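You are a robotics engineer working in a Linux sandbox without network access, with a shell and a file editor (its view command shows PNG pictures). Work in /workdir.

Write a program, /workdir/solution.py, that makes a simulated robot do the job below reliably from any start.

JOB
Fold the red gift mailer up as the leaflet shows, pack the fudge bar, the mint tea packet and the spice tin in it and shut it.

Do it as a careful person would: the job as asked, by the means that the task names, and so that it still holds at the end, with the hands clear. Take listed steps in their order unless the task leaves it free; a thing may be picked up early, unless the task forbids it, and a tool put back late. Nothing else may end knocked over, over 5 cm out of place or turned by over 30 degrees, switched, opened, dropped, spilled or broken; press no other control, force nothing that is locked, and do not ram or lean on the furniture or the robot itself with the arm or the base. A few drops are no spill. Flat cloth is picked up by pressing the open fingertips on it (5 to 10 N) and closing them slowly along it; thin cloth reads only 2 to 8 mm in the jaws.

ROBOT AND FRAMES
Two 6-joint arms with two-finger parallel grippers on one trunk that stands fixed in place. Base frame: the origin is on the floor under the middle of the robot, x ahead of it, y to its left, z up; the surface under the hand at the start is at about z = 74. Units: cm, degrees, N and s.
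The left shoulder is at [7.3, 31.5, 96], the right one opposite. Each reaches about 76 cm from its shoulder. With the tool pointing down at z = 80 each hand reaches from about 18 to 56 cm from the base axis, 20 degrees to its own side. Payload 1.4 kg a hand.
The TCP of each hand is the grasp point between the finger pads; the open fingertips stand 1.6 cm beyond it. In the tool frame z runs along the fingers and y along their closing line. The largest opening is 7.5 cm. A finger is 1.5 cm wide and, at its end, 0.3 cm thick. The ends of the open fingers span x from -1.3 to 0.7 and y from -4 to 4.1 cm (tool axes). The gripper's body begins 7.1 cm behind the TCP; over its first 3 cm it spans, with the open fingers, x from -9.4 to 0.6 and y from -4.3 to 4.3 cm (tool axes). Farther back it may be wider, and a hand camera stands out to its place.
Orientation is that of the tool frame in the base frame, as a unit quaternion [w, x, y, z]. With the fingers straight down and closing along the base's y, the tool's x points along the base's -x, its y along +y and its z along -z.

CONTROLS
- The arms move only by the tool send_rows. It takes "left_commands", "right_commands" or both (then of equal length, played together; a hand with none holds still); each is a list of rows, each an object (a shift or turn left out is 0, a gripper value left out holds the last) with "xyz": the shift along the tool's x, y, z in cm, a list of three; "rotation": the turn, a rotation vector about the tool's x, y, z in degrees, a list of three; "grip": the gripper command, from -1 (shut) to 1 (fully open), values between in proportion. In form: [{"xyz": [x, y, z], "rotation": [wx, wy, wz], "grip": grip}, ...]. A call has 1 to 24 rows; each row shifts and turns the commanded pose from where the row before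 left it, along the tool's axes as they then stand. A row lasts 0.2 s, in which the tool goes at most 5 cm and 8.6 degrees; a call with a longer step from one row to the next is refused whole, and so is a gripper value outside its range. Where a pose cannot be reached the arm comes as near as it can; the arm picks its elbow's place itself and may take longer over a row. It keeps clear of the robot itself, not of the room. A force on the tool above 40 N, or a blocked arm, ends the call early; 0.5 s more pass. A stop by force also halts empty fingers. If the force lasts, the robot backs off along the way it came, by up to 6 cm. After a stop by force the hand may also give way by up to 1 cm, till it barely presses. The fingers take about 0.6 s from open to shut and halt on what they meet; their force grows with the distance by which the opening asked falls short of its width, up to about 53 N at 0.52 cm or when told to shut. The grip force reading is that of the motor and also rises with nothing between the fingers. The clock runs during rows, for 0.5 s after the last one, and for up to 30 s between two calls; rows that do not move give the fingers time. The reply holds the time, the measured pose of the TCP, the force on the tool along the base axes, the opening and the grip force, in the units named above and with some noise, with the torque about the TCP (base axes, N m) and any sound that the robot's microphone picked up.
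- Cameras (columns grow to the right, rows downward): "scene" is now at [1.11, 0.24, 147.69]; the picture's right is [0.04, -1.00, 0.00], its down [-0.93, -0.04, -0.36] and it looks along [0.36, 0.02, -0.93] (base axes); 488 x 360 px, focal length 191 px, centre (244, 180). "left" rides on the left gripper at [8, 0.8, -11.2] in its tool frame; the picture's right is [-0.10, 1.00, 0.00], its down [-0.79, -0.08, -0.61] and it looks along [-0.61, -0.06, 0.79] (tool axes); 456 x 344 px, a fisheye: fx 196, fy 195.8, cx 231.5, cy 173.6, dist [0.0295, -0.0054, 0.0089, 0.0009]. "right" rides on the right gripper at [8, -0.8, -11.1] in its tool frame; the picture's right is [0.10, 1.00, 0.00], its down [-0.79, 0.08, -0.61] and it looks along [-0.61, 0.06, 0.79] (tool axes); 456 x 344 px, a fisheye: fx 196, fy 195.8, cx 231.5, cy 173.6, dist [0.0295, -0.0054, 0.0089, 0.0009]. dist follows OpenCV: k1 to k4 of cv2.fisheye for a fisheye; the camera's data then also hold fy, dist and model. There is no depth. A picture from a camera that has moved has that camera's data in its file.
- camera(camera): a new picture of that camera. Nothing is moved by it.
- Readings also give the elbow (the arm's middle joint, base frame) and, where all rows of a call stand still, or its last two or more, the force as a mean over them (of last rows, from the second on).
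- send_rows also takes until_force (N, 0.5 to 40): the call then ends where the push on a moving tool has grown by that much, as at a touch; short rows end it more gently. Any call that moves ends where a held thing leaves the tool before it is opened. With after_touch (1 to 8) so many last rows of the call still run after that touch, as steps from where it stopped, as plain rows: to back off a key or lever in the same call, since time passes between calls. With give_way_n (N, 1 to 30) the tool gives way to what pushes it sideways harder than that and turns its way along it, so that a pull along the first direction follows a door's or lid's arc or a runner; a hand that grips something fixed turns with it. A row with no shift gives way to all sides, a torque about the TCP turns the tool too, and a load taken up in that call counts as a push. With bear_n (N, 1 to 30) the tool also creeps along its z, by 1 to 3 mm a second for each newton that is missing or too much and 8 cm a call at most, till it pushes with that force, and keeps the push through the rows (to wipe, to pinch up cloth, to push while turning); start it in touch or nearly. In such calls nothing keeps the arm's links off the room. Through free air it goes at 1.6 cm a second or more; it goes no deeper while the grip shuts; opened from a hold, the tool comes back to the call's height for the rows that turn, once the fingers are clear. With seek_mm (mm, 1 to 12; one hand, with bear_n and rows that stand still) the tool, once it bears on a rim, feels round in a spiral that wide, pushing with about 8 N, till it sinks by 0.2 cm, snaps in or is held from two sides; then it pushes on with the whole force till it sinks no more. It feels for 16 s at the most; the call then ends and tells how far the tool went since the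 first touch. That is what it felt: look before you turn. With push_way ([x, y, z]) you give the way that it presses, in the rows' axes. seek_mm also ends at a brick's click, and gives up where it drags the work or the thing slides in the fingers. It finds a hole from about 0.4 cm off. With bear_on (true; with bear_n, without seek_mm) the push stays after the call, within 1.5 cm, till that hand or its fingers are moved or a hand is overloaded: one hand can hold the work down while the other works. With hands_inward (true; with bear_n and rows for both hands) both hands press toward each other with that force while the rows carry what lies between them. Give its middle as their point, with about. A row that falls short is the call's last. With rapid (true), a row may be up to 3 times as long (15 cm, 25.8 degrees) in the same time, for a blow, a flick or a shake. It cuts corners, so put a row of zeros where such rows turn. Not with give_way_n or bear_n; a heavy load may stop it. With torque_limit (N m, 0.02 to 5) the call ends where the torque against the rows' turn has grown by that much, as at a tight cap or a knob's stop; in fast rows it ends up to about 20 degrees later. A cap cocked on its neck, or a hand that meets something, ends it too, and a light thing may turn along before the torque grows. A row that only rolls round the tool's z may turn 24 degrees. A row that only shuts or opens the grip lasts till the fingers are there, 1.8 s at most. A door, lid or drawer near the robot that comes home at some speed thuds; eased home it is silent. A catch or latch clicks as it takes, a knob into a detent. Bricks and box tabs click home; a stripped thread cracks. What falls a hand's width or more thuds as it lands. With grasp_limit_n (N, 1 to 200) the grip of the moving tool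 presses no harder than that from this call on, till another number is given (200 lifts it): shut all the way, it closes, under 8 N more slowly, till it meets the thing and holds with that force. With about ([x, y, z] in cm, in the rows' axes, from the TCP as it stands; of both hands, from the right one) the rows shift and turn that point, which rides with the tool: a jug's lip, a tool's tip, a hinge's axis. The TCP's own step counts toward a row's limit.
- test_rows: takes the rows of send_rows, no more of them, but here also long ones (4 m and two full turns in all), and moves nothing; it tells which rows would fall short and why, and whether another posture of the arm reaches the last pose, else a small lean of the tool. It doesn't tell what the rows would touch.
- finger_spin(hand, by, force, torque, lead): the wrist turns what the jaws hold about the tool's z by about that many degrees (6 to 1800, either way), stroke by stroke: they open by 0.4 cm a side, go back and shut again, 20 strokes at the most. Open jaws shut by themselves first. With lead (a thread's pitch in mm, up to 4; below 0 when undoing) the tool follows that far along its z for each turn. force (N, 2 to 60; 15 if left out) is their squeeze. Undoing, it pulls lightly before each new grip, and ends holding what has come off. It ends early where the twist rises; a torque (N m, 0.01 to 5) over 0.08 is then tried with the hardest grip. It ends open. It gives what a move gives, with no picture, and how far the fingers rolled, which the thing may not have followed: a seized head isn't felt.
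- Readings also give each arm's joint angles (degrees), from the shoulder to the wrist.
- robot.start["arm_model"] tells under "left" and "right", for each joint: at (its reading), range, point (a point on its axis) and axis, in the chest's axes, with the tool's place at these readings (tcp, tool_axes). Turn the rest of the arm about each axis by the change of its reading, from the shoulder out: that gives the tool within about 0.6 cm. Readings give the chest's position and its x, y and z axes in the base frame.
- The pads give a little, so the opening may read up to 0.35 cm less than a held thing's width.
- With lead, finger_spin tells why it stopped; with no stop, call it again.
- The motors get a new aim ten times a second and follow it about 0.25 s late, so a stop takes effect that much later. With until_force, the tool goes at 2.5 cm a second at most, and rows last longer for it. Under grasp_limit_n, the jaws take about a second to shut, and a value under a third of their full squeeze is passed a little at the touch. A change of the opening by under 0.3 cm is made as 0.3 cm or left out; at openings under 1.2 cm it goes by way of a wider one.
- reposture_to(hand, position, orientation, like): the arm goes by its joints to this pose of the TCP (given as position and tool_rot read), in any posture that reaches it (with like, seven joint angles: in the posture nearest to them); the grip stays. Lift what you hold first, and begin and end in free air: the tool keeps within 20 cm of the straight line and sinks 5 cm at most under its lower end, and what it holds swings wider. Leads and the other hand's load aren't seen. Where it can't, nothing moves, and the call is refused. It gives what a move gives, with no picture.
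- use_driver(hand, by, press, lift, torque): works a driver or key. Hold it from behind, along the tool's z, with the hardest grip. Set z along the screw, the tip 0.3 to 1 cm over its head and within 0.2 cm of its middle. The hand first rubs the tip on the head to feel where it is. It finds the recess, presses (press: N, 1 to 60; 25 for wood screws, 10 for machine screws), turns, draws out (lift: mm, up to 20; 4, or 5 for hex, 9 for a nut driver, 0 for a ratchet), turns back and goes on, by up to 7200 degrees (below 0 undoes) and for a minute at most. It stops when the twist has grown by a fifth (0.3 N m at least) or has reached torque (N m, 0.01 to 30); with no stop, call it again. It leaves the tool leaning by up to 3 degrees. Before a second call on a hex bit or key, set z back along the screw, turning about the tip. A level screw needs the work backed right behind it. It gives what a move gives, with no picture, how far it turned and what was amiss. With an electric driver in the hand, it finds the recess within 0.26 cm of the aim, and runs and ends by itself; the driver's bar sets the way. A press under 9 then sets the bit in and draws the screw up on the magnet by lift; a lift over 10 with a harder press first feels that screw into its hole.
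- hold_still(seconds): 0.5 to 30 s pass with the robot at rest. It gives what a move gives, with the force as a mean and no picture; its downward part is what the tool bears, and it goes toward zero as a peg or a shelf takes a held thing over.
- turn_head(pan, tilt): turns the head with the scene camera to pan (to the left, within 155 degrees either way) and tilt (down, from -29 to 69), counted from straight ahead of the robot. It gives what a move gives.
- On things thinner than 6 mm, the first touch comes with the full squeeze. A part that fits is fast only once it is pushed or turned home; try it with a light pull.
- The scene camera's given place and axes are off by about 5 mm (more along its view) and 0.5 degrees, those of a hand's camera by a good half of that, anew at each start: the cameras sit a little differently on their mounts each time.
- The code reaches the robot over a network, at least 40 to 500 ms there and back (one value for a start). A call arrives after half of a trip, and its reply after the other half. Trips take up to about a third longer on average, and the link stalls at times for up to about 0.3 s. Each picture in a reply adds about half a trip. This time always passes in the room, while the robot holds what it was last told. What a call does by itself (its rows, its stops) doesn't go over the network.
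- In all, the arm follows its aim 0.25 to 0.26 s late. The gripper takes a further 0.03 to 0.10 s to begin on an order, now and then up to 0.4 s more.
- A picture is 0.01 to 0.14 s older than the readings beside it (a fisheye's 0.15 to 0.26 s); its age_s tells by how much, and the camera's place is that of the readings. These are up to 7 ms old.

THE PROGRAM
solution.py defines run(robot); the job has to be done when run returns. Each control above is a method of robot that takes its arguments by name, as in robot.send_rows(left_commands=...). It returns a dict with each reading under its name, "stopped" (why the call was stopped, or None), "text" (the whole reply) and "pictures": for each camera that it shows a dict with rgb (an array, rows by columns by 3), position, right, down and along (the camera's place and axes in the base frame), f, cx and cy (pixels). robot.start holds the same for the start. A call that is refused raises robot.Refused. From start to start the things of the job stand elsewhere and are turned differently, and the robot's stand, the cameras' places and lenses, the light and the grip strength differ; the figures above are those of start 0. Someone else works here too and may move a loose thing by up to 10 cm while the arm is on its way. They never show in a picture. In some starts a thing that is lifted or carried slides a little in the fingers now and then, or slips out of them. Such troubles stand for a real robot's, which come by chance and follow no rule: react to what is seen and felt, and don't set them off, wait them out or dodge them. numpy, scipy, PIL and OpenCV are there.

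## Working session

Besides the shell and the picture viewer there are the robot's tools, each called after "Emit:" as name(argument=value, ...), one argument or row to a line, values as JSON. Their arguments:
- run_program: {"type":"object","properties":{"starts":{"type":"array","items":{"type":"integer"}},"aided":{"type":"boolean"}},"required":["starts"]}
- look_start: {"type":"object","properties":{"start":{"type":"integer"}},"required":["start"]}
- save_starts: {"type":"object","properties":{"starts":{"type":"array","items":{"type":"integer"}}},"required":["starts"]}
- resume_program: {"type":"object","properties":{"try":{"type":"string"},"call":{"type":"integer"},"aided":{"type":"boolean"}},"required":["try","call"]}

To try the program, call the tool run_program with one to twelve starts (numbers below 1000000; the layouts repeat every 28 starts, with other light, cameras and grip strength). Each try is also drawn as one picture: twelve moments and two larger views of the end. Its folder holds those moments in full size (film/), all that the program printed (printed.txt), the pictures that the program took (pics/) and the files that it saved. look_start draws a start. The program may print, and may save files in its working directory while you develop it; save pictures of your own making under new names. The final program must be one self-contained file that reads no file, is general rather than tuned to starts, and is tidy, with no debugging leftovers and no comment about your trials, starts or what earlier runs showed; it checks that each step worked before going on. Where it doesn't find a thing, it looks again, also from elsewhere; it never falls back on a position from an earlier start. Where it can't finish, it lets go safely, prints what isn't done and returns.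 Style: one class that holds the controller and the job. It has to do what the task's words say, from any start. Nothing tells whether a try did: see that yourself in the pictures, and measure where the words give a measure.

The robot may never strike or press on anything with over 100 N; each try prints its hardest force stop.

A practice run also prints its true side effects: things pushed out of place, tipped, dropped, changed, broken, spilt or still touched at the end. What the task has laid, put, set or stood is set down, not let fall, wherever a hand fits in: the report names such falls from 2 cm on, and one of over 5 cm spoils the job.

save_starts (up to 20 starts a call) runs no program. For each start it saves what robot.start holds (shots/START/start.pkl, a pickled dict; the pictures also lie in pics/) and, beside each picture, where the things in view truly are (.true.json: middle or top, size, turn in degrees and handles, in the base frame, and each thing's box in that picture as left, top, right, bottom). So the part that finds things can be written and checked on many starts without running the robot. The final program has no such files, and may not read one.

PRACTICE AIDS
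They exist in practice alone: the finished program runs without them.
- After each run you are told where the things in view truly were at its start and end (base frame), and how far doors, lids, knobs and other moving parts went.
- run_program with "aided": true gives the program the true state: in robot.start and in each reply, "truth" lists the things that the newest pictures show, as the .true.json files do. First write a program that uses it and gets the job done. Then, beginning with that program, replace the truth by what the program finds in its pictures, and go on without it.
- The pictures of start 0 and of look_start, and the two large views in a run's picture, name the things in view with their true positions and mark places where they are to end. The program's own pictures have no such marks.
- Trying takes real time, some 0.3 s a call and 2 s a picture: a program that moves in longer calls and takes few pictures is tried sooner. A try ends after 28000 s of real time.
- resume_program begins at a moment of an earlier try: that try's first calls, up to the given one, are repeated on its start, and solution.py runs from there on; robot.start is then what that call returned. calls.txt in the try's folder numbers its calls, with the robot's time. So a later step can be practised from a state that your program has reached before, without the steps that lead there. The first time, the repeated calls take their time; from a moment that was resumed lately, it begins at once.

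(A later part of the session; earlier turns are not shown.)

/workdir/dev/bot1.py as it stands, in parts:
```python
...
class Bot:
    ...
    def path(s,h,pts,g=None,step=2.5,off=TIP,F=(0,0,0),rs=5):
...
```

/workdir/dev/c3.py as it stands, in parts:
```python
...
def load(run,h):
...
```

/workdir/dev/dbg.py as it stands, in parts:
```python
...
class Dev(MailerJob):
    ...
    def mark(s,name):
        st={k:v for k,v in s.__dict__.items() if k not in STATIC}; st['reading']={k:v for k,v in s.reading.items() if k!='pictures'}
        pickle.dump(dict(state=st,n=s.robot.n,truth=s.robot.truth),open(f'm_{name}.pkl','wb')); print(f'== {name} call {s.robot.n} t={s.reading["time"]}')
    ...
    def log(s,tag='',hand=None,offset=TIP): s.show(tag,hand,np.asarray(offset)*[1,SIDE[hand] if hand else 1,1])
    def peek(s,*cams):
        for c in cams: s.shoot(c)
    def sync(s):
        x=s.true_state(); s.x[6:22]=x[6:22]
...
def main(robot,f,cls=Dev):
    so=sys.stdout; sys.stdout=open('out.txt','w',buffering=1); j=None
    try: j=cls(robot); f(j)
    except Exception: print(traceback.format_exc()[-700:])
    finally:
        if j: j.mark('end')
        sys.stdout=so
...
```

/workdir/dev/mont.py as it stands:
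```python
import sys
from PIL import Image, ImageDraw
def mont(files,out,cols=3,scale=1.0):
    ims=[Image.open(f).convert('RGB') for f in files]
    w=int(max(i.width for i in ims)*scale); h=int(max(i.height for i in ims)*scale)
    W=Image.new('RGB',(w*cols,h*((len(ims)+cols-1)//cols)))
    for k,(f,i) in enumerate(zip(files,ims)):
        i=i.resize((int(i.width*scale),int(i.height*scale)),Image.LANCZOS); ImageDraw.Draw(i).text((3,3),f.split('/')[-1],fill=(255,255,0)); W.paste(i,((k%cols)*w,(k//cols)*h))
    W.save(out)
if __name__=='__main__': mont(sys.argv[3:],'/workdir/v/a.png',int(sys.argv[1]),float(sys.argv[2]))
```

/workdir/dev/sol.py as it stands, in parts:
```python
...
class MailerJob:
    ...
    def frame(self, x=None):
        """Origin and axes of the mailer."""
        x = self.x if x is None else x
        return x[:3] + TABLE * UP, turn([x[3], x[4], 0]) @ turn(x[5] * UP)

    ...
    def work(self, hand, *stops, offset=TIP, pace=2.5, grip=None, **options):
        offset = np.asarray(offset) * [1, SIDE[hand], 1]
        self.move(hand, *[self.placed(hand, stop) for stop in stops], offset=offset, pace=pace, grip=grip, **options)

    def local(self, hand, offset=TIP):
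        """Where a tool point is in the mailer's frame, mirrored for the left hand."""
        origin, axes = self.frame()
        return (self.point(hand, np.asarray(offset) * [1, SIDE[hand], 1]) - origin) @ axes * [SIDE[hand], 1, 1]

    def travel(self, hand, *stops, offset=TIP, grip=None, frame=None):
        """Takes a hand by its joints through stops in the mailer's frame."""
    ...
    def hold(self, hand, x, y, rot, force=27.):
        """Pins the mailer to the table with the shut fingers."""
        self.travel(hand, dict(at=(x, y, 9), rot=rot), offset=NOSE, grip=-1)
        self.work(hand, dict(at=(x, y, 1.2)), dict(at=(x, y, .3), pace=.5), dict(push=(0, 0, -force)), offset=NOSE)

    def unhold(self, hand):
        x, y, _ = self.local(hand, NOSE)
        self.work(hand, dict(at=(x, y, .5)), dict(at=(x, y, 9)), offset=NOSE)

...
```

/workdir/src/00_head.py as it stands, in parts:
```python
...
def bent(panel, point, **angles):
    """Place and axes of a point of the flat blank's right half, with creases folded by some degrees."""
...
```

```bash
cd /workdir; cat dev/dbg.py dev/exp.py dev/clr.py solution.py res.sh last.sh dev/build.sh
```

```text
import sys,os,pickle,glob,time,copy,traceback,importlib
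import sol
from sol import *
from PIL import Image
np.set_printoptions(precision=2,suppress=True,linewidth=200)
TN={'front wall':'front','back wall':'back','lid':'lid','tuck flap':'flap'}
for h in HANDS: TN.update({f'{h} front ear':f'{h} front ear',f'{h} back ear':f'{h} back ear',f'{h} lid wing':f'{h} wing',f'{h} outer wall':f'{h} outer',f'{h} wall top':f'{h} top',f'{h} inner wall':f'{h} inner'})
SHORT={n:''.join(w[0] for w in n.split()) if ' ' in n else n for n in NAMES}
STATIC=('robot','panel_map','edge_points','edge_normals','edge_panels','moved_by')
def overlay(j,view,x=None,scale=2):
    x=j.x if x is None else x
    im=cv2.resize(view['rgb'],None,fx=scale,fy=scale,interpolation=cv2.INTER_CUBIC)
    pts,pan,px,n,sil=j.visible_edges(view,x,*j.unfold(x)[:2])
    for p,s in zip(px,sil): cv2.circle(im,tuple(int(v) for v in (p+.5)*scale),1,(0,255,0) if s else (0,255,255),-1)
    cs,_=cv2.findContours(cv2.resize(view['clear'],None,fx=scale,fy=scale),cv2.RETR_LIST,cv2.CHAIN_APPROX_SIMPLE); cv2.drawContours(im,cs,-1,(60,60,255),1)
    return im
class Spy:
    def __init__(s,robot): s.r=robot; s.start=robot.start; s.Refused=robot.Refused; s.n=0; s.job=None; s.truth={}; s.marks=[]; s.see(robot.start)
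    def see(s,r):
        for t in r.get('truth') or []:
            n=t['name'].replace('red gift mailer','').strip() or 'box'; s.truth[TN.get(n,n)]=dict(t,n=s.n)
    def __getattr__(s,k):
        f=getattr(s.r,k)
        def g(**kw):
            r=f(**kw); s.n+=1; s.see(r); s.last=r
            for key in r:
                if not key.startswith(('left_','right_','chest','head','text','truth','time','stopped','pictures','taken')) and 'allow a turn' not in key and 'stops so far' not in key: print('NOTE',s.n,key,str(r[key])[:200])
            if r.get('stopped'): print('STOP',s.n,r['stopped'])
            return r
        return g
class Dev(MailerJob):
    def __init__(s,robot):
        spy=Spy(robot)
        if robot.start.get('time',1)>0.01 or 'arm_model' not in robot.start:
            src=pickle.load(open('/workdir/dev/resume.pkl','rb')); s.__dict__.update(src['state']); spy.n=src['n']; spy.truth=src['truth']; spy.see(robot.start); s.robot=spy; s.build_model()
            if 'left_position' in robot.start: assert np.abs(np.array(robot.start['right_position'])-s.reading['right_position']).max()<.2,'wrong resume state'
        else: MailerJob.__init__(s,spy)
    def mark(s,name):
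        st={k:v for k,v in s.__dict__.items() if k not in STATIC}; st['reading']={k:v for k,v in s.reading.items() if k!='pictures'}
        pickle.dump(dict(state=st,n=s.robot.n,truth=s.robot.truth),open(f'm_{name}.pkl','wb')); print(f'== {name} call {s.robot.n} t={s.reading["time"]}')
    def shoot(s,c):
        v=MailerJob.shoot(s,c); n=f'p{s.robot.n:03d}_{c}'; Image.fromarray(v['rgb']).save(n+'.png')
        pickle.dump(dict(view={k:w for k,w in v.items() if k not in('light','red','redness','clear')},x=s.x.copy(),cov=s.cov.copy(),truth=copy.deepcopy(s.robot.truth),n=s.robot.n),open(n+'.pkl','wb')); return v
    def play(s,routes,**kw):
        MailerJob.play(s,routes,**kw)
        for h,rows in routes.items():
            q=s.read_joints(h); c=s.solve(h,*s.commanded[h],q)[0]
            with open('track.pkl','ab') as f: pickle.dump(dict(h=h,n=s.robot.n,goal=s.goal[h],true=s.joints(h),q=q,cmd=c,way=s.last_way[h],F=s.force[h],qs=np.array([r[0] for r in rows]),z=s.point(h)[2]),f)
    def log(s,tag='',hand=None,offset=TIP): s.show(tag,hand,np.asarray(offset)*[1,SIDE[hand] if hand else 1,1])
    def peek(s,*cams):
        for c in cams: s.shoot(c)
    def sync(s):
        x=s.true_state(); s.x[6:22]=x[6:22]
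    def true_state(s):
        T=s.robot.truth; x=s.x.copy(); t=T['box']; x[:2]=t['centre'][:2]; x[5]=np.radians(t['yaw'])
        for k in CREASE:
            if k in T and 'now' in T[k]: x[CREASE[k]]=np.radians(T[k]['now'])
        return x
    def show(s,tag='',hand=None,offset=TIP):
        T=s.robot.truth; t=T.get('box'); f=lambda v:','.join('%.1f'%a for a in v); o,B=s.frame(); out=f'{s.robot.n} {tag}'
        if hand:
            p,R=s.chain(hand,s.goal[hand])[:2]; out+=f" d {f((p+R@offset-o)@B)} at {f((s.point(hand,offset)-o)@B)} F {','.join('%.0f'%a for a in np.array(s.reading[hand+'_wrist_force'])@B)}"
        if t: out+=f" | {f(t['centre'])} {t['yaw']:.0f} t{t['tilt']} "+' '.join(f"{SHORT[k]}={T[k]['now']:.0f}{'' if T[k]['n']==s.robot.n else '?'}" for k in CREASE if k in T and abs(T[k].get('now',0))>1.5)
        print(out)
def main(robot,f,cls=Dev):
    so=sys.stdout; sys.stdout=open('out.txt','w',buffering=1); j=None
    try: j=cls(robot); f(j)
    except Exception: print(traceback.format_exc()[-700:])
    finally:
        if j: j.mark('end')
        sys.stdout=so
def offline(start=0):
    class R: pass
    r=R(); r.start=pickle.load(open(f'/workdir/shots/{start}/start.pkl','rb')); return MailerJob(r)
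def loadview(j,f):
    d=pickle.load(open(f,'rb')); j.x=d['x']; j.cov=d['cov']; return j.develop(d['view']),d
from dbg import *
def trial(j,h,tag,*a,**k):
    try: return trial1(j,h,tag,*a,**k)
    except Trouble as e: print(tag,e)
def trial1(j,h,tag,e,n,rot,off,N,names,grip=1,top=1.6,lead=1.2,step=.3,press=1):
    e=np.array([*e,0.]); n=np.array([*n,0.]); off=np.array(off); T=j.robot.truth
    j.travel(h,dict(at=e+lead*n+[0,0,4],rot=rot),offset=off,grip=grip)
    j.work(h,dict(at=e+lead*n+[0,0,1]),dict(at=e+lead*n+[0,0,-.4],pace=.5),offset=off); z0=j.local(h,off)[2]
    j.work(h,dict(at=e+[0,0,z0-.15]),dict(push=-N*n+[0,0,-2]),dict(push=-N*n+[0,0,-press],rows=3),dict(push=-N*n+[0,0,-1.5]),offset=off,pace=.4); p=j.local(h,off); out=f'{tag} z0 {z0:.2f} edge {(p-e)@n:.2f} z {p[2]:.2f}:'
    for z in np.arange(step,top+.01,step):
        j.work(h,dict(at=p+[0,0,z],push=-N*n),offset=off); q=j.local(h,off)
        out+=f' [{(q-p)@n:.1f} {q[2]-p[2]:.1f} '+'/'.join('%.0f'%T[k]['now'] for k in names)+']'
        if (q-p)@n<-1.2: break
    j.work(h,dict(at=q+[0,0,.3]),dict(at=e+2*n+[0,0,q[2]+.5]),dict(at=e+2*n+[0,0,4]),offset=off)
    print(out,'rest','/'.join('%.0f'%T[k]['now'] for k in names),T['box']['centre'],T['box']['yaw']); return sum(T[k]['now'] for k in names)
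# offline clearance checks and drawings
from dbg import *
from scipy.spatial import ConvexHull
def gjk(A,B):
    # distance between convex point sets (Frank-Wolfe with exact small solves)
    from scipy.optimize import nnls
    D=(A[:,None]-B[None]).reshape(-1,3); M=np.vstack([D.T,1e3*np.ones(len(D))]); w,_=nnls(M,np.array([0,0,0,1e3])); return np.linalg.norm(D.T@w/w.sum())
def hand_parts(j,h,q,width):
    p,R,pts,ax=j.chain(h,q); P={n:p+H@R.T for n,H in zip(['f+','f-','rail','motor','cam'],j.hand_hulls(width))}
    ball=np.array([v for v in np.vstack([np.eye(3),-np.eye(3),unit(np.array([(a,b,c) for a in(-1,1) for b in(-1,1) for c in(-1,1)]))])])
    P['wrist']=np.vstack([pts[3]+5*ball,pts[4]+5*ball]); P['fore']=np.vstack([pts[2]+5*ball,pts[3]+5*ball]); return P
def panels(j,x=None):
    rots,shifts,_=j.unfold(j.x if x is None else x)
    return {n:np.array([(a,b,z) for a,b in PANELS[n][3] for z in(0,CARD)])@rots[i].T+shifts[i] for i,n in enumerate(NAMES)}
def near(P,Q,lim=1.5):
    o=[]
    for a,A in P.items():
        for b,B in Q.items():
            if np.any(A.min(0)-B.max(0)>lim) or np.any(B.min(0)-A.max(0)>lim): continue
            d=gjk(A,B)
            if d<lim: o.append((d,a,SHORT.get(b,b)))
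    return ' '.join(f'{a}/{b}:{d:.1f}' for d,a,b in sorted(o)[:7])
def setbox(j,x=38,y=0,yaw=-90,**ang):
    j.x[:]=0; j.x[:2]=x,y; j.x[5]=np.radians(yaw); inv={v:k for k,v in SHORT.items()}
    for k,v in ang.items(): j.x[CREASE[inv[k]]]=np.radians(v)
def pose(j,h,at,rot,offset=TIP):
    s=j.placed(h,dict(at=at,rot=rot)); return j.posture(h,s['at'],s['rot'],np.asarray(offset)*[1,SIDE[h],1])
TAB={'table':np.array([(x,y,z) for x in(15,90) for y in(-70,70) for z in(70,74)],float),'plat':np.array([(x,y,z) for x in(-10,15) for y in(-40,40) for z in(86,91)],float)}
def check(j,tag,hands,lim=1.2,draw=None):
    # hands: {hand:(at,rot,offset,width[,push])}
    parts={}; cmd={}; out=tag
    for h,(at,rot,off,w,*push) in hands.items():
        q=pose(j,h,at,rot,off)
        if q is None: out+=f' | {h} UNREACH'; continue
        parts[h]=cmd[h]=hand_parts(j,h,q,w); out+=f' | {h[0]} q{np.degrees(q[2:]).round().astype(int).tolist()} '+near(parts[h],{**panels(j),**TAB},lim)
        if push:
            p,R,pts,ax=j.chain(h,q); F=j.placed(h,dict(push=push[0]))['push']; t=cross(ax,p+R@(np.array(off)*[1,SIDE[h],1])-pts)@F; qc=q+t*(1/STIFFNESS+GIVE); cmd[h]=hand_parts(j,h,qc,w)
            L=j.arms[h]['limits']
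            if np.any(qc<L[:,0]) or np.any(qc>L[:,1]): out+=f' LIMIT{np.degrees(qc).round().astype(int).tolist()}'
            n=near(cmd[h],{'plat':TAB['plat']},2); out+=' cmd:'+n if n else ''
    if len(parts)==2: out+=' | LR '+near(parts['left'],parts['right'],2.5)[:40]+' | cmd '+near(cmd['left'],cmd['right'],2.5)[:40]
    print(out)
    if draw is not None: draw.append(picture(j,parts,tag))
def picture(j,parts,tag='',sc=7):
    o,B=j.frame(); ims=[]
    for ax,(u,v,cy) in enumerate((((1,0,0),(0,0,1),.85),((0,1,0),(0,0,1),.85),((1,0,0),(0,1,0),.55))):
        im=np.full((300,380,3),255,np.uint8); M=B@np.array([u,v],float).T
        f=lambda P:np.round(((P-o)@M)*[sc,-sc]+[190,300*cy]).astype(np.int32)
        for n,P in panels(j).items(): cv2.polylines(im,[cv2.convexHull(f(P))],True,(220,0,0),1,cv2.LINE_AA)
        for h,ps in parts.items():
            for n,P in ps.items(): cv2.polylines(im,[cv2.convexHull(f(P))],True,(0,130,0) if h=='left' else (0,0,220),1,cv2.LINE_AA)
        cv2.putText(im,tag if ax==0 else '',(3,12),0,.45,(0,0,0)); ims.append(im)
    return np.hstack(ims)
def save(draw): Image.fromarray(np.vstack(draw)).save('/workdir/v/a.png')
import sys; sys.path.insert(0,'/workdir/dev')
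from exp import *
def front_stop(a,rot,depth=1.5,extra=1.):
    e,R=bent('front',(6,-12.95,0),front=a); z=rot[:,2]; al=12
    if a<90-al:
        at=e+z*min(depth,(e[2]-.15)/-z[2]); b=np.radians(al+10); F=17/7.3/np.sin(np.radians(a)+b)*np.array([0,np.cos(b),np.sin(b)])
    else: at=e+R[:,1]*depth; F=17/(7.3-depth)*R[:,2]
    return dict(at=at,push=F*extra,rot=rot,pace=1)
def job(j):
    H,Wk='left','right'; A=j.angle; T=j.robot.truth
    j.hold(H,3,2,aim(0,33,0),21); j.peek('scene'); j.log('hold',H,NOSE); j.sync()
    rot=aim(0,15,-12); off=np.array((.2,3.75,1.55)); a0=A('front'); s=front_stop(a0,rot)['at']
    j.travel(Wk,dict(at=s+[0,-1.5,4],rot=rot),offset=off,grip=1)
    j.work(Wk,dict(at=s+[0,-1.5,0],push=(0,0,-2),pace=.8),dict(at=s,push=(0,2,-1),pace=.5),offset=off); j.log('in',Wk,off)
    for g in ((a0,a0+6,a0+12),(30,40),(50,60),(70,80)):
        j.work(Wk,*[front_stop(a,rot,extra=1.3 if a<45 else 1) for a in g],offset=off); j.log(f'{g[-1]}',Wk,off)
    for a,wait in ((90,0),(95,0),(95,5),(95,15),(100,0),(103,0)):
        j.work(Wk,front_stop(80,rot),front_stop(a,rot),offset=off); p=j.local(Wk,off); est=np.degrees(np.arctan2(p[2]-.15,-(p[1]+5.65))+np.arcsin(.15/5.8)); t0=T['front']['now']
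        if wait: j.reading=j.robot.hold_still(seconds=wait)
        t1=T['front']['now']; j.work(Wk,dict(front_stop(60,rot),push=(0,0,0),pace=2),offset=off); r0=T['front']['now']; j.reading=j.robot.hold_still(seconds=4)
        print(a,wait,'est %.1f'%est,t0,t1,'rest',r0,T['front']['now'])
    j.reading=j.robot.hold_still(seconds=30); print(T['front']['now'])
    j.work(Wk,dict(at=j.local(Wk,off)+[0,0,5]),dict(at=(20,-12,14)),offset=off); j.unhold(H); j.peek('scene'); j.log(); j.mark('front')
def run(robot): main(robot,job)
#!/bin/bash
# usage: res.sh run mark : choose the state for resume_program
cp /workdir/runs/$1/m_$2.pkl /workdir/dev/resume.pkl; python3 -c "
import pickle; print('$1 call',pickle.load(open('/workdir/dev/resume.pkl','rb'))['n'])"
#!/bin/bash
# usage: last.sh [cols scale [glob]] : prints out.txt of all runs of the newest call
n=$(ls /workdir/runs | tail -1 | cut -c1-3)
for d in /workdir/runs/${n}_*; do cd $d; echo "# $(basename $d)"; cut -c1-${W:-220} out.txt | tail -${T:-70}; grep -A30 Traceback printed.txt; done
[ -n "$1" ] && python3 /workdir/dev/mont.py $1 $2 ${3:-p[0-9]*.png}
#!/bin/bash
cat /workdir/src/[0-9]*.py > /workdir/dev/sol.py
```

View /workdir/start0/pics/000_scene.png

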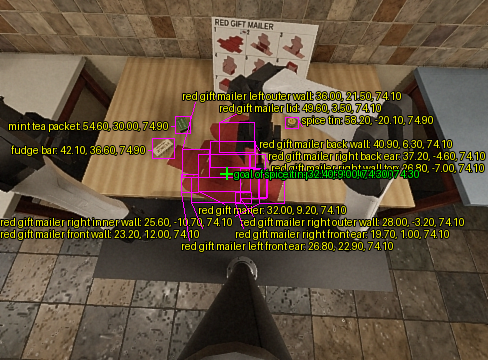

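```bash
cd /workdir; ls v runs pics; ls runs/028_start12; cat runs/028_start12/out.txt; python3 -c "
import json
t=json.load(open('shots/12/pics/000_scene.true.json'))
print(json.dumps(t)[:5000])"
```

```text
pics:

runs:
003_start0
004_start0
005_start9
006_start12
007_start12
008_start12
009_start12
010_start12
011_start12
012_start12
013_start12
014_start12
014_start20
015_start18
016_start18
017_start18
017_start23
017_start7
018_start18
019_start18
020_start18
021_start12
022_start12
023_start12
024_start12
025_start12
026_start12
027_start12
028_start12

v:
a.png
b.png
c.png
mosaic.png
calls.txt
film
film.png
m_end.pkl
m_front.pkl
out.txt
p055_scene.pkl
p055_scene.png
p085_scene.pkl
p085_scene.png
pics
printed.txt
solution.py
track.pkl
55 hold d -3.0,2.0,0.3 at -3.5,1.3,-0.1 F 0,1,23 | 42.3,1.8,74.1 -96 t0 front=7 back=4
57 in d 5.8,-12.8,0.1 at 6.4,-14.5,0.5 F 6,-9,10 | 42.3,1.8,74.1 -96 t0 front=7 back=4
58 19.0 d 5.6,-12.3,1.0 at 6.1,-12.2,1.2 F 2,-4,-4 | 42.4,1.8,74.1 -96 t0 front=11 back=4
59 40 d 5.6,-11.0,3.3 at 6.1,-11.6,3.2 F 0,-5,-6 | 42.4,1.8,74.1 -96 t0 front=27 back=4
60 60 d 5.6,-9.1,5.0 at 6.2,-10.5,4.6 F 3,-7,-3 | 42.5,1.7,74.1 -95 t0 front=42 back=4
61 80 d 6.0,-6.8,5.8 at 6.2,-8.0,6.2 F 4,-9,3 | 42.5,1.7,74.1 -95 t0 front=66 back=4
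90 0 est 83.1 77.6 77.6 rest 51.1 51.0
95 0 est 92.1 86.4 86.4 rest 51.7 51.7
95 5 est 94.7 89.4 90.1 rest 54.4 54.4
95 15 est 97.3 92.3 93.1 rest 54.8 54.8
100 0 est 102.4 98.0 98.0 rest 54.8 54.8
103 0 est 105.5 101.4 101.4 rest 56.1 56.0
56.0
85  | 42.5,1.7,74.5 -95 t4 front=56 back=4
== front call 85 t=218.3
== end call 85 t=218.3
{"time_s": 0.0, "things": [{"name": "red gift mailer", "centre": [42.2, 1.8, 74.1], "size": [18.6, 11.3, 0.3], "yaw": -96.0, "tilt": 0, "foot_top_z": [74.0, 74.3], "box": [213, 212, 256, 236]}, {"name": "fudge bar", "centre": [56.1, 19.9, 74.9], "size": [8.5, 4.2, 1.8], "yaw": 15.0, "tilt": 0, "foot_top_z": [74.0, 75.8], "box": [192, 191, 203, 208]}, {"name": "red gift mailer inside", "top": [42.6, 1.8, 74.3], "size": [14.2, 8.6], "yaw": -96.0}, {"name": "mint tea packet", "centre": [46.1, 33.8, 74.9], "size": [7.0, 4.8, 1.8], "yaw": 78.0, "tilt": 0, "foot_top_z": [74.0, 75.8], "box": [154, 213, 174, 226]}, {"name": "spice tin", "centre": [44.4, -36.0, 74.9], "size": [5.4, 5.4, 1.8], "yaw": -123.0, "tilt": 0, "foot_top_z": [74.0, 75.8], "box": [311, 207, 324, 219]}, {"name": "red gift mailer right front ear", "centre": [31.9, -8.7, 74.1], "handles": [[32.1, -10.7, 74.1]], "moves": "turns", "axis": [-0.99, 0.1, 0.0], "pivot": [32.0, -6.2, 74.1], "now": -0.0, "shut_open": [90.0, 0.0], "box": [256, 237, 269, 253]}, {"name": "red gift mailer right wall top", "centre": [40.5, -15.1, 74.1], "moves": "turns", "axis": [-0.99, 0.1, 0.0], "pivot": [40.5, -14.7, 74.1], "now": 0.0, "shut_open": [90.0, 0.0], "box": [272, 214, 275, 237]}, {"name": "red gift mailer right outer wall", "centre": [40.9, -11.1, 74.1], "moves": "turns", "axis": [-0.99, 0.1, 0.0], "pivot": [41.3, -7.5, 74.1], "now": -0.0, "shut_open": [90.0, 0.0], "box": [256, 213, 274, 237]},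 {"name": "red gift mailer right inner wall", "centre": [40.1, -19.0, 74.1], "handles": [[39.8, -21.8, 74.1]], "moves": "turns", "axis": [-0.99, 0.1, 0.0], "pivot": [40.4, -15.4, 74.1], "now": 0.0, "shut_open": [90.0, 0.0], "box": [274, 214, 292, 237]}, {"name": "red gift mailer front wall", "centre": [33.0, 2.8, 74.1], "moves": "turns", "axis": [0.1, 0.99, 0.0], "pivot": [36.6, 2.4, 74.1], "now": -0.0, "shut_open": [90.0, 0.0], "box": [211, 235, 256, 254]}, {"name": "red gift mailer right back ear", "centre": [50.1, -10.6, 74.1], "handles": [[49.6, -12.5, 74.1]], "moves": "turns", "axis": [-0.99, 0.1, 0.0], "pivot": [50.6, -8.1, 74.1], "now": 0.0, "shut_open": [90.0, 0.0], "box": [256, 200, 262, 213]}, {"name": "red gift mailer back wall", "centre": [51.5, 0.8, 74.1], "moves": "turns", "axis": [-0.1, -0.99, 0.0], "pivot": [47.8, 1.2, 74.1], "now": -0.0, "shut_open": [90.0, 0.0], "box": [217, 199, 256, 213]}, {"name": "red gift mailer left front ear", "centre": [34.3, 14.2, 74.1], "handles": [[34.9, 16.1, 74.1]], "moves": "turns", "axis": [0.99, -0.1, 0.0], "pivot": [33.8, 11.7, 74.1], "now": -0.0, "shut_open": [90.0, 0.0], "box": [199, 235, 214, 252]}, {"name": "red gift mailer right lid wing", "centre": [59.4, -11.0, 74.1], "handles": [[60.1, -13.9, 74.1]], "moves": "turns", "axis": [-0.99, 0.1, 0.0], "pivot": [59.6, -8.3, 74.1], "now": 0.0, "shut_open": [90.0, 0.0], "box": [254, 184, 266, 200]}, {"name": "red gift mailer left outer wall", "centre": [43.6, 14.7, 74.1], "moves": "turns", "axis": [0.99, -0.1, 0.0], "pivot": [43.2, 11.1, 74.1], "now": -0.0, "shut_open": [90.0, 0.0], "box": [196, 211, 216, 235]}, {"name": "red gift mailer lid", "centre": [60.6, -0.1, 74.1], "moves": "turns", "axis": [-0.1, -0.99, 0.0], "pivot": [55.1, 0.5, 74.1], "now": -0.0, "shut_open":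 [90.0, 0.0], "box": [221, 182, 254, 200]}]}
```

```bash
cd /workdir; python3 -c "
from PIL import Image
import glob
for f in glob.glob('v/*.png'): print(f, Image.open(f).size)
"; ls runs/003_start0/pics runs/004_start0/pics | head -60; cat runs/028_start12/printed.txt | head; head -c 1500 runs/028_start12/calls.txt
```

```text
v/mosaic.png (1800, 1600)
v/a.png (1140, 600)
v/c.png (1952, 1680)
v/b.png (1368, 1032)
runs/003_start0/pics:
000_left.json
000_left.png
000_right.json
000_right.png
000_scene.json
000_scene.png
026_right.json
026_right.png
027_scene.json
027_scene.png

runs/004_start0/pics:
000_left.json
000_left.png
000_right.json
000_right.png
000_scene.json
000_scene.png
005_left.json
005_left.png
008_left.json
008_left.png
009_right.json
009_right.png
012_left.json
012_left.png
016_left.json
016_left.png
017_right.json
017_right.png
018_scene.json
018_scene.png
023_right.json
023_right.png
1 2.7 s send_rows
2 4.1 s turn_head
3 4.4 s camera
4 9.3 s send_rows
5 10.2 s send_rows
6 10.5 s camera
7 12.6 s send_rows
8 13.5 s send_rows
9 13.8 s camera
10 17.5 s send_rows
11 18.5 s send_rows
12 18.7 s camera
13 21.2 s send_rows
14 22.1 s send_rows
15 22.4 s camera
16 26.3 s send_rows
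17 27.2 s send_rows
18 27.5 s camera
19 31.1 s send_rows
20 34.8 s send_rows
21 35.8 s send_rows
22 36.1 s camera
23 38.3 s send_rows
24 39.3 s send_rows
25 39.6 s camera
26 43.2 s send_rows
27 44.2 s send_rows
28 44.5 s camera
29 46.9 s send_rows
30 47.9 s send_rows
31 48.2 s camera
32 52.0 s send_rows
33 53.0 s send_rows
34 53.3 s camera
35 56.7 s send_rows
36 60.5 s send_rows
37 63.5 s send_rows
38 63.8 s camera
39 68.0 s send_rows
40 70.1 s send_rows
41 72.1 s send_rows
42 77.3 s send_rows
43 79.0 s send_rows
44 79.3 s camera
45 82.1 s send_rows
46 83.1 s send_rows
47 86.1 s send_rows
48 88.5 s send_rows
49 88.7 s camera
50 92.0 s send_rows
51 94.6 s send_rows
52 94.8 s camera
53 96.6 s send_rows
54 99.6 s send_rows
55 99.9 s camera
56 102.9 s send_rows
57 105.7 s send_rows
58 107.1 s send_rows
59 108.7 s send_rows
60 110.3 s send_rows
61 111.9 s send_rows
62 113.3 s send_rows
63 114.7 s send_rows
64 119.5 s hold_still
65 121.5 s send_rows
66 122.8 s send_rows
67 127.6 s hold_still
68 129.6 s send_rows
69 135.4 s hold_still
70 136.8 s send_rows
71 141.6 s hold_still
72 143.6 s send_rows
73 159.4 s hold_still
74 160.8 s send_rows
75 165.6 s hold_still
76 167.8 s send_rows
77 169.2 s sen
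```

View /workdir/v/b.png

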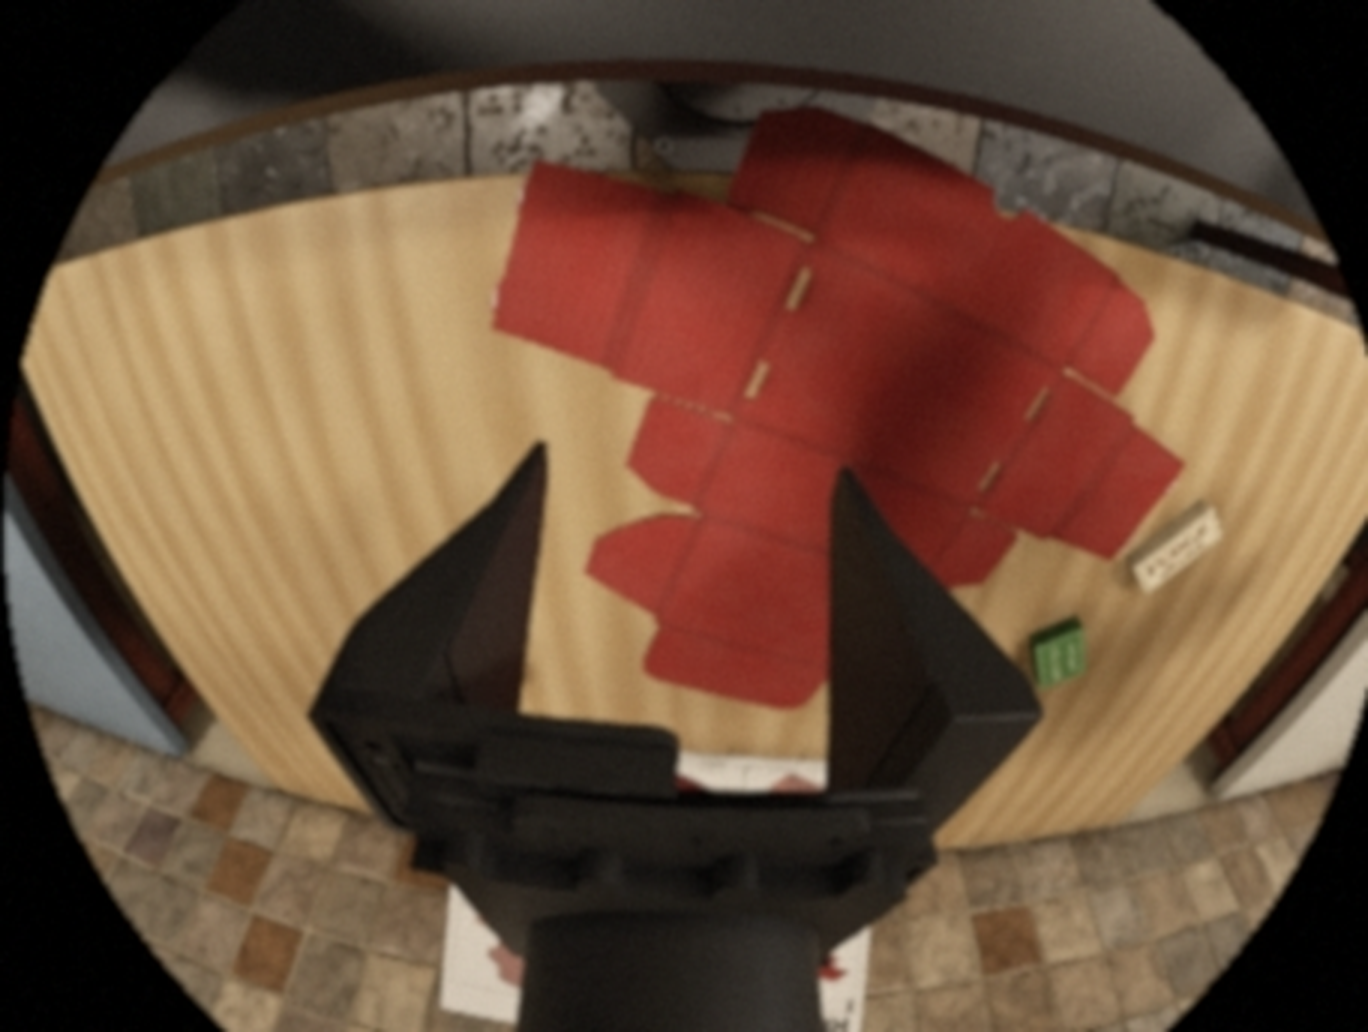

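View /workdir/v/c.png

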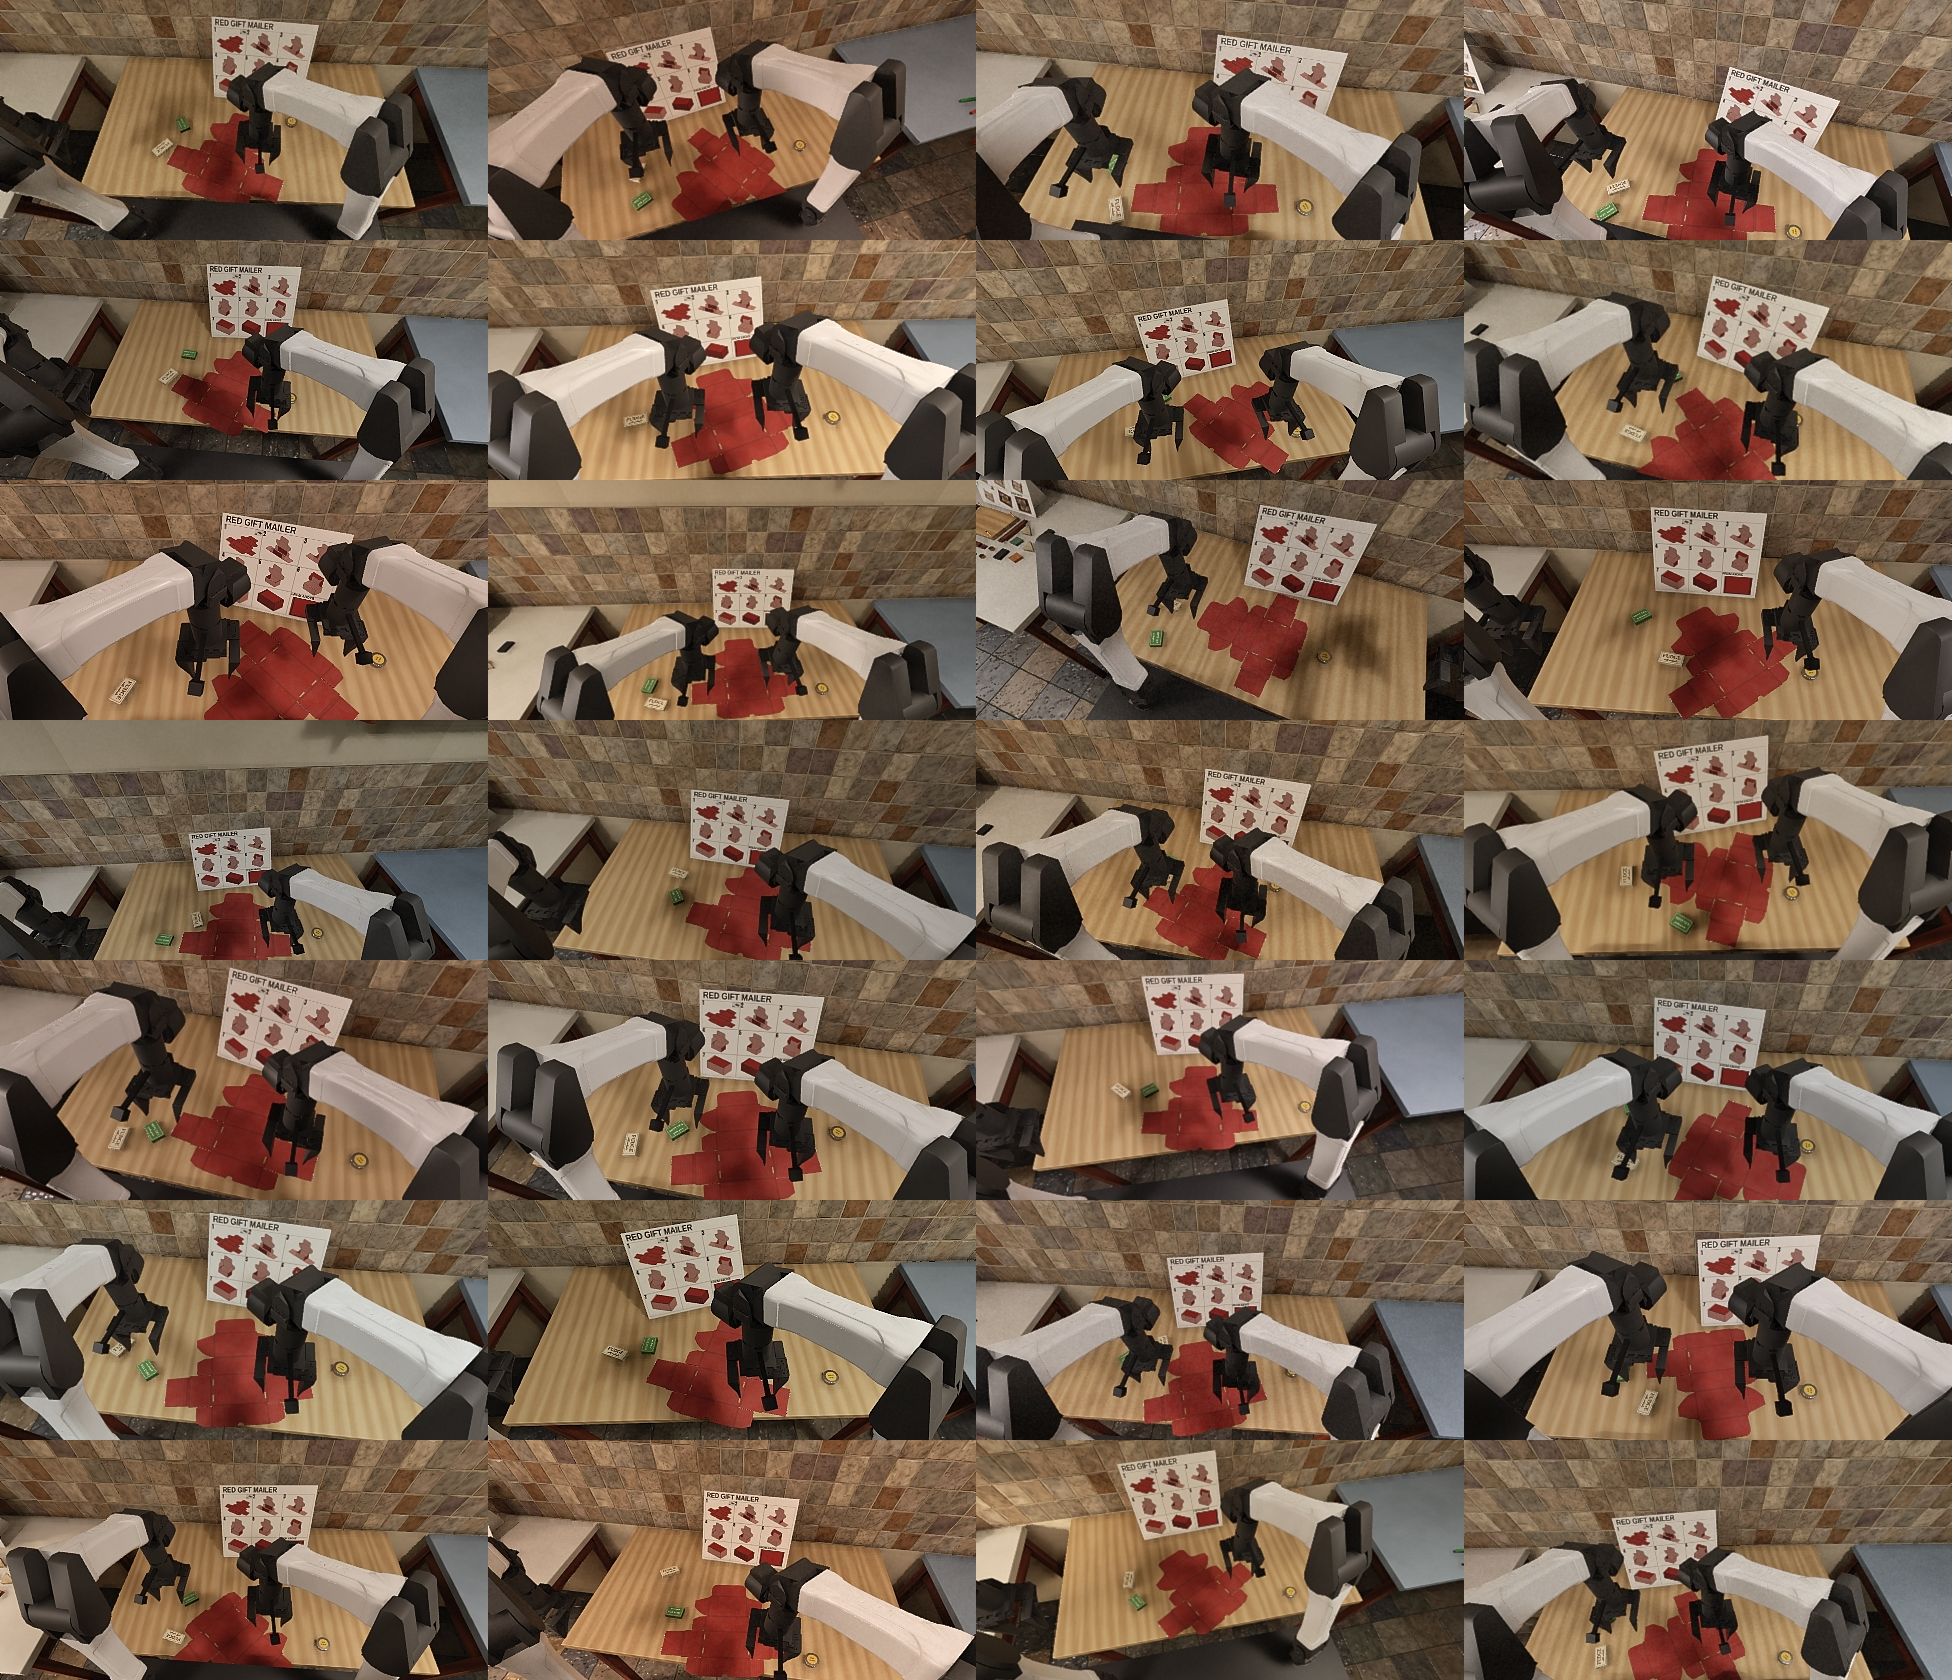

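```bash
cd /workdir; cat > solution.py <<'EOF'
import sys; sys.path.insert(0,'/workdir/dev')
from exp import *
def front_stop(a,rot,depth=1.5,M=22):
    e,R=bent('front',(6,-12.95,0),front=a); z=rot[:,2]; al=12
    if a<90-al:
        at=e+z*min(depth,(e[2]-.15)/-z[2]); b=np.radians(al+10); F=M/7.3/np.sin(np.radians(a)+b)*np.array([0,np.cos(b),np.sin(b)])
    else: at=e+R[:,1]*depth; F=M/(7.3-depth)*R[:,2]
    return dict(at=at,push=F,rot=rot,pace=1)
def job(j):
    H,Wk='left','right'; A=j.angle; T=j.robot.truth
    j.hold(H,3,2,aim(0,33,0),21); j.peek('scene'); j.log('hold',H,NOSE); j.sync()
    rot=aim(0,15,-12); off=np.array((.2,3.75,1.55)); a0=A('front'); s=front_stop(a0,rot)['at']
    j.travel(Wk,dict(at=s+[0,-1.5,4],rot=rot),offset=off,grip=1)
    j.work(Wk,dict(at=s+[0,-1.5,0],push=(0,0,-2),pace=.8),dict(at=s,push=(0,2,-1),pace=.5),offset=off); j.log('in',Wk,off)
    for g in ((a0,a0+6,a0+12),(30,40),(50,60),(70,80)):
        j.work(Wk,*[front_stop(a,rot) for a in g],offset=off); j.log(f'{g[-1]}',Wk,off)
    for a in (80,90,100):
        j.work(Wk,front_stop(80,rot),front_stop(a,rot),offset=off); t0=T['front']['now']; out=''
        for b in (70,55,40,25):
            j.work(Wk,dict(front_stop(b,rot),push=(0,0,0),pace=2),offset=off); out+=f" {b}:{T['front']['now']}"
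        print(a,t0,out)
        j.work(Wk,front_stop(50,rot),front_stop(65,rot),offset=off)
    j.work(Wk,dict(front_stop(40,rot),push=(0,0,0),pace=2),offset=off)
    j.work(Wk,dict(at=j.local(Wk,off)+[0,0,5]),dict(at=(20,-12,14)),offset=off); j.log('clear'); j.unhold(H); j.peek('scene'); j.log(); j.mark('front')
def run(robot): main(robot,job)
EOF
./res.sh 027_start12 lifted
```

```text
027_start12 call 52
```

Emit:
resume_program(
  try="027_start12",
  call=52,
  aided=true,
)

```text
start 12: the program ran to its end; ended at 143 s after 31 calls; force stops 0; side effects: none; picture: runs/029_start12/film.png
truly, at the start (base frame, cm): red gift mailer middle [42.2, 1.8, 74.1], turned -96.0 degrees; fudge bar middle [56.1, 19.9, 74.9], turned 15.0 degrees; red gift mailer inside top [42.6, 1.8, 74.3], turned -96.0 degrees; mint tea packet middle [46.1, 33.8, 74.9], turned 78.0 degrees; spice tin middle [44.4, -36.0, 74.9], turned -123.0 degrees; red gift mailer right front ear middle [31.9, -8.7, 74.1], turned to -0.0 degrees (shut 90.0, open 0.0); red gift mailer right wall top middle [40.5, -15.1, 74.1], turned to 0.0 degrees (shut 90.0, open 0.0); red gift mailer right outer wall middle [40.9, -11.1, 74.1], turned to -0.0 degrees (shut 90.0, open 0.0); red gift mailer right inner wall middle [40.1, -19.0, 74.1], turned to 0.0 degrees (shut 90.0, open 0.0); red gift mailer front wall middle [33.0, 2.8, 74.1], turned to -0.0 degrees (shut 90.0, open 0.0); red gift mailer right back ear middle [50.1, -10.6, 74.1], turned to 0.0 degrees (shut 90.0, open 0.0); red gift mailer back wall middle [51.5, 0.8, 74.1], turned to -0.0 degrees (shut 90.0, open 0.0); red gift mailer left front ear middle [34.3, 14.2, 74.1], turned to -0.0 degrees (shut 90.0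, open 0.0); red gift mailer right lid wing middle [59.4, -11.0, 74.1], turned to 0.0 degrees (shut 90.0, open 0.0); red gift mailer left outer wall middle [43.6, 14.7, 74.1], turned to -0.0 degrees (shut 90.0, open 0.0); red gift mailer lid middle [60.6, -0.1, 74.1], turned to -0.0 degrees (shut 90.0, open 0.0)
truly, at the end (base frame, cm): red gift mailer middle [42.6, 1.7, 74.5], turned -94.0 degrees; fudge bar middle [56.1, 19.9, 74.9], turned 15.0 degrees; red gift mailer inside top [43.0, 1.7, 74.7], turned -94.0 degrees; mint tea packet middle [46.1, 33.8, 74.9], turned 78.0 degrees; spice tin middle [44.4, -36.0, 74.9], turned -123.0 degrees; red gift mailer front wall middle [34.7, 2.3, 77.7], turned to 46.8 degrees (shut 90.0, open 0.0); red gift mailer left outer wall middle [43.6, 14.7, 74.5], turned to 0.0 degrees (shut 90.0, open 0.0); red gift mailer left front ear middle [35.7, 13.8, 77.6], turned to 0.3 degrees (shut 90.0, open 0.0); red gift mailer back wall middle [51.9, 1.0, 74.2], turned to 4.2 degrees (shut 90.0, open 0.0); red gift mailer left back ear middle [52.6, 12.5, 74.2], turned to -0.1 degrees (shut 90.0, open 0.0); red gift mailer right front ear middle [33.9, -9.2, 77.6], turned to 0.3 degrees (shut 90.0, open 0.0); red gift mailer right inner wall middle [41.0, -19.2, 74.5], turned to 0.1 degrees (shut 90.0, open 0.0); red gift mailer right wall top middle [41.3, -15.2, 74.5], turned to 0.1 degrees (shut 90.0, open 0.0); red gift mailer left inner wall middle [44.3, 22.5, 74.5], turned to 0.1 degrees (shut 90.0, open 0.0); red gift mailer right outer wall middle [41.6, -11.3, 74.5], turned to 0.0 degrees (shut 90.0, open 0.0); red gift mailer lid middle [61.0, 0.3, 74.2], turned to -0.7 degrees (shut 90.0, open 0.0)
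truly, parts that move: red gift mailer right front ear turns from 90 (shut) to 0 (open) degrees: -0 at the start, -0 to 0.3 on the way, 0.3 at the end; red gift mailer right wall top turns from 90 (shut) to 0 (open) degrees: 0 at the start, 0 to 0.1 on the way, 0.1 at the end; red gift mailer right outer wall turns from 90 (shut) to 0 (open) degrees: -0 at the start, -0 to -0 on the way, 0 at the end; red gift mailer right inner wall turns from 90 (shut) to 0 (open) degrees: 0 at the start, 0 to 0.1 on the way, 0.1 at the end; red gift mailer front wall turns from 90 (shut) to 0 (open) degrees: -0 at the start, -0 to 96 on the way, 46.8 at the end; red gift mailer right back ear turns from 90 (shut) to 0 (open) degrees: 0 at the start, -0.1 to 0 on the way, -0.1 at the end; red gift mailer back wall turns from 90 (shut) to 0 (open) degrees: -0 at the start, -0 to 4.2 on the way, 4.2 at the end; red gift mailer left front ear turns from 90 (shut) to 0 (open) degrees: -0 at the start, -0 to 0.3 on the way, 0.3 at the end
```

```bash
cd /workdir; W=300 ./last.sh
```

```text
# 029_start12
55 hold d -3.0,2.0,0.3 at -3.4,1.3,-0.1 F 0,1,23 | 42.3,1.8,74.1 -96 t0 front=7 back=4
57 in d 5.8,-12.8,0.1 at 6.4,-14.5,0.6 F 6,-9,8 | 42.3,1.8,74.1 -96 t0 front=7 back=4
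58 19.0 d 5.6,-12.3,1.0 at 5.9,-12.2,1.2 F 2,-5,-4 | 42.4,1.8,74.1 -96 t0 front=10 back=4
59 40 d 5.6,-11.0,3.3 at 6.0,-11.5,3.2 F 1,-5,-6 | 42.4,1.8,74.1 -96 t0 front=27 back=4
60 60 d 5.6,-9.1,5.0 at 6.3,-10.2,4.7 F 4,-6,-3 | 42.6,1.7,74.1 -95 t0 front=42 back=4
61 80 d 6.0,-6.8,5.8 at 6.3,-7.8,6.5 F 5,-10,5 | 42.6,1.7,74.1 -95 t0 front=66 back=4
80 67.5  70:54.8 55:40.3 40:33.4 25:33.3
90 85.2  70:59.2 55:45.3 40:41.0 25:41.0
100 96.0  70:61.9 55:47.2 40:46.9 25:46.9
81 clear | 42.6,1.7,74.1 -94 t0 front=47 back=4
83  | 42.6,1.7,74.5 -94 t4 front=47 back=4
== front call 83 t=142.7
== end call 83 t=142.7
```

```bash
cd /workdir; cat > solution.py <<'EOF'
import sys; sys.path.insert(0,'/workdir/dev')
from exp import *
def front_stop(a,rot,depth=1.5,M=22):
    e,R=bent('front',(6,-12.95,0),front=a); z=rot[:,2]; al=12
    if a<90-al:
        at=e+z*min(depth,(e[2]-.15)/-z[2]); b=np.radians(al+10); F=M/7.3/np.sin(np.radians(a)+b)*np.array([0,np.cos(b),np.sin(b)])
    else: at=e+R[:,1]*depth; F=M/(7.3-depth)*R[:,2]
    return dict(at=at,push=F,rot=rot,pace=1)
def job(j):
    H,Wk='left','right'; A=j.angle; T=j.robot.truth
    j.hold(H,3,5,aim(0,33,0),21); j.peek('scene'); j.log('hold',H,NOSE); j.sync()
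    rot=aim(0,15,-12); off=np.array((.2,3.75,1.55)); a0=A('front'); s=front_stop(a0,rot)['at']
    j.travel(Wk,dict(at=s+[0,-1.5,4],rot=rot),offset=off,grip=1)
    j.work(Wk,dict(at=s+[0,-1.5,0],push=(0,0,-2),pace=.8),dict(at=s,push=(0,2,-1),pace=.5),offset=off); j.log('in',Wk,off)
    j.work(Wk,*[front_stop(a,rot) for a in (a0,a0+6,a0+12,30,40,50,60,70,80)],offset=off)
    for a,wait in ((100,0),(100,0),(100,10),(100,30),(120,0),(140,0),(155,0),(170,0),(178,0),(178,20)):
        j.work(Wk,*[front_stop(b,rot,2,M=22+.15*(b-80)) for b in np.linspace(80,a,5)],offset=off); t0=T['front']['now']; out=''
        if wait: j.reading=j.robot.hold_still(seconds=wait)
        t1=T['front']['now']; f=np.array(j.reading['right_wrist_force'])@j.frame()[1]
        j.work(Wk,*[dict(front_stop(b,rot,2),push=(0,0,0),pace=2) for b in np.linspace(a-10,a/2-10,4)],offset=off); r0=T['front']['now']; j.reading=j.robot.hold_still(seconds=5)
        print(a,wait,t0,t1,'F',f,'rest',r0,T['front']['now'],T['box']['centre'],T['box']['yaw'])
        j.work(Wk,*[front_stop(b,rot) for b in np.linspace(a/2,80,3)],offset=off)
    j.work(Wk,dict(front_stop(60,rot),push=(0,0,0),pace=2),offset=off)
    j.work(Wk,dict(at=j.local(Wk,off)+[0,0,5]),dict(at=(20,-12,14)),offset=off); j.log('clear'); j.unhold(H); j.peek('scene'); j.log(); j.mark('front')
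def run(robot): main(robot,job)
EOF
```

```text
(no output)
```

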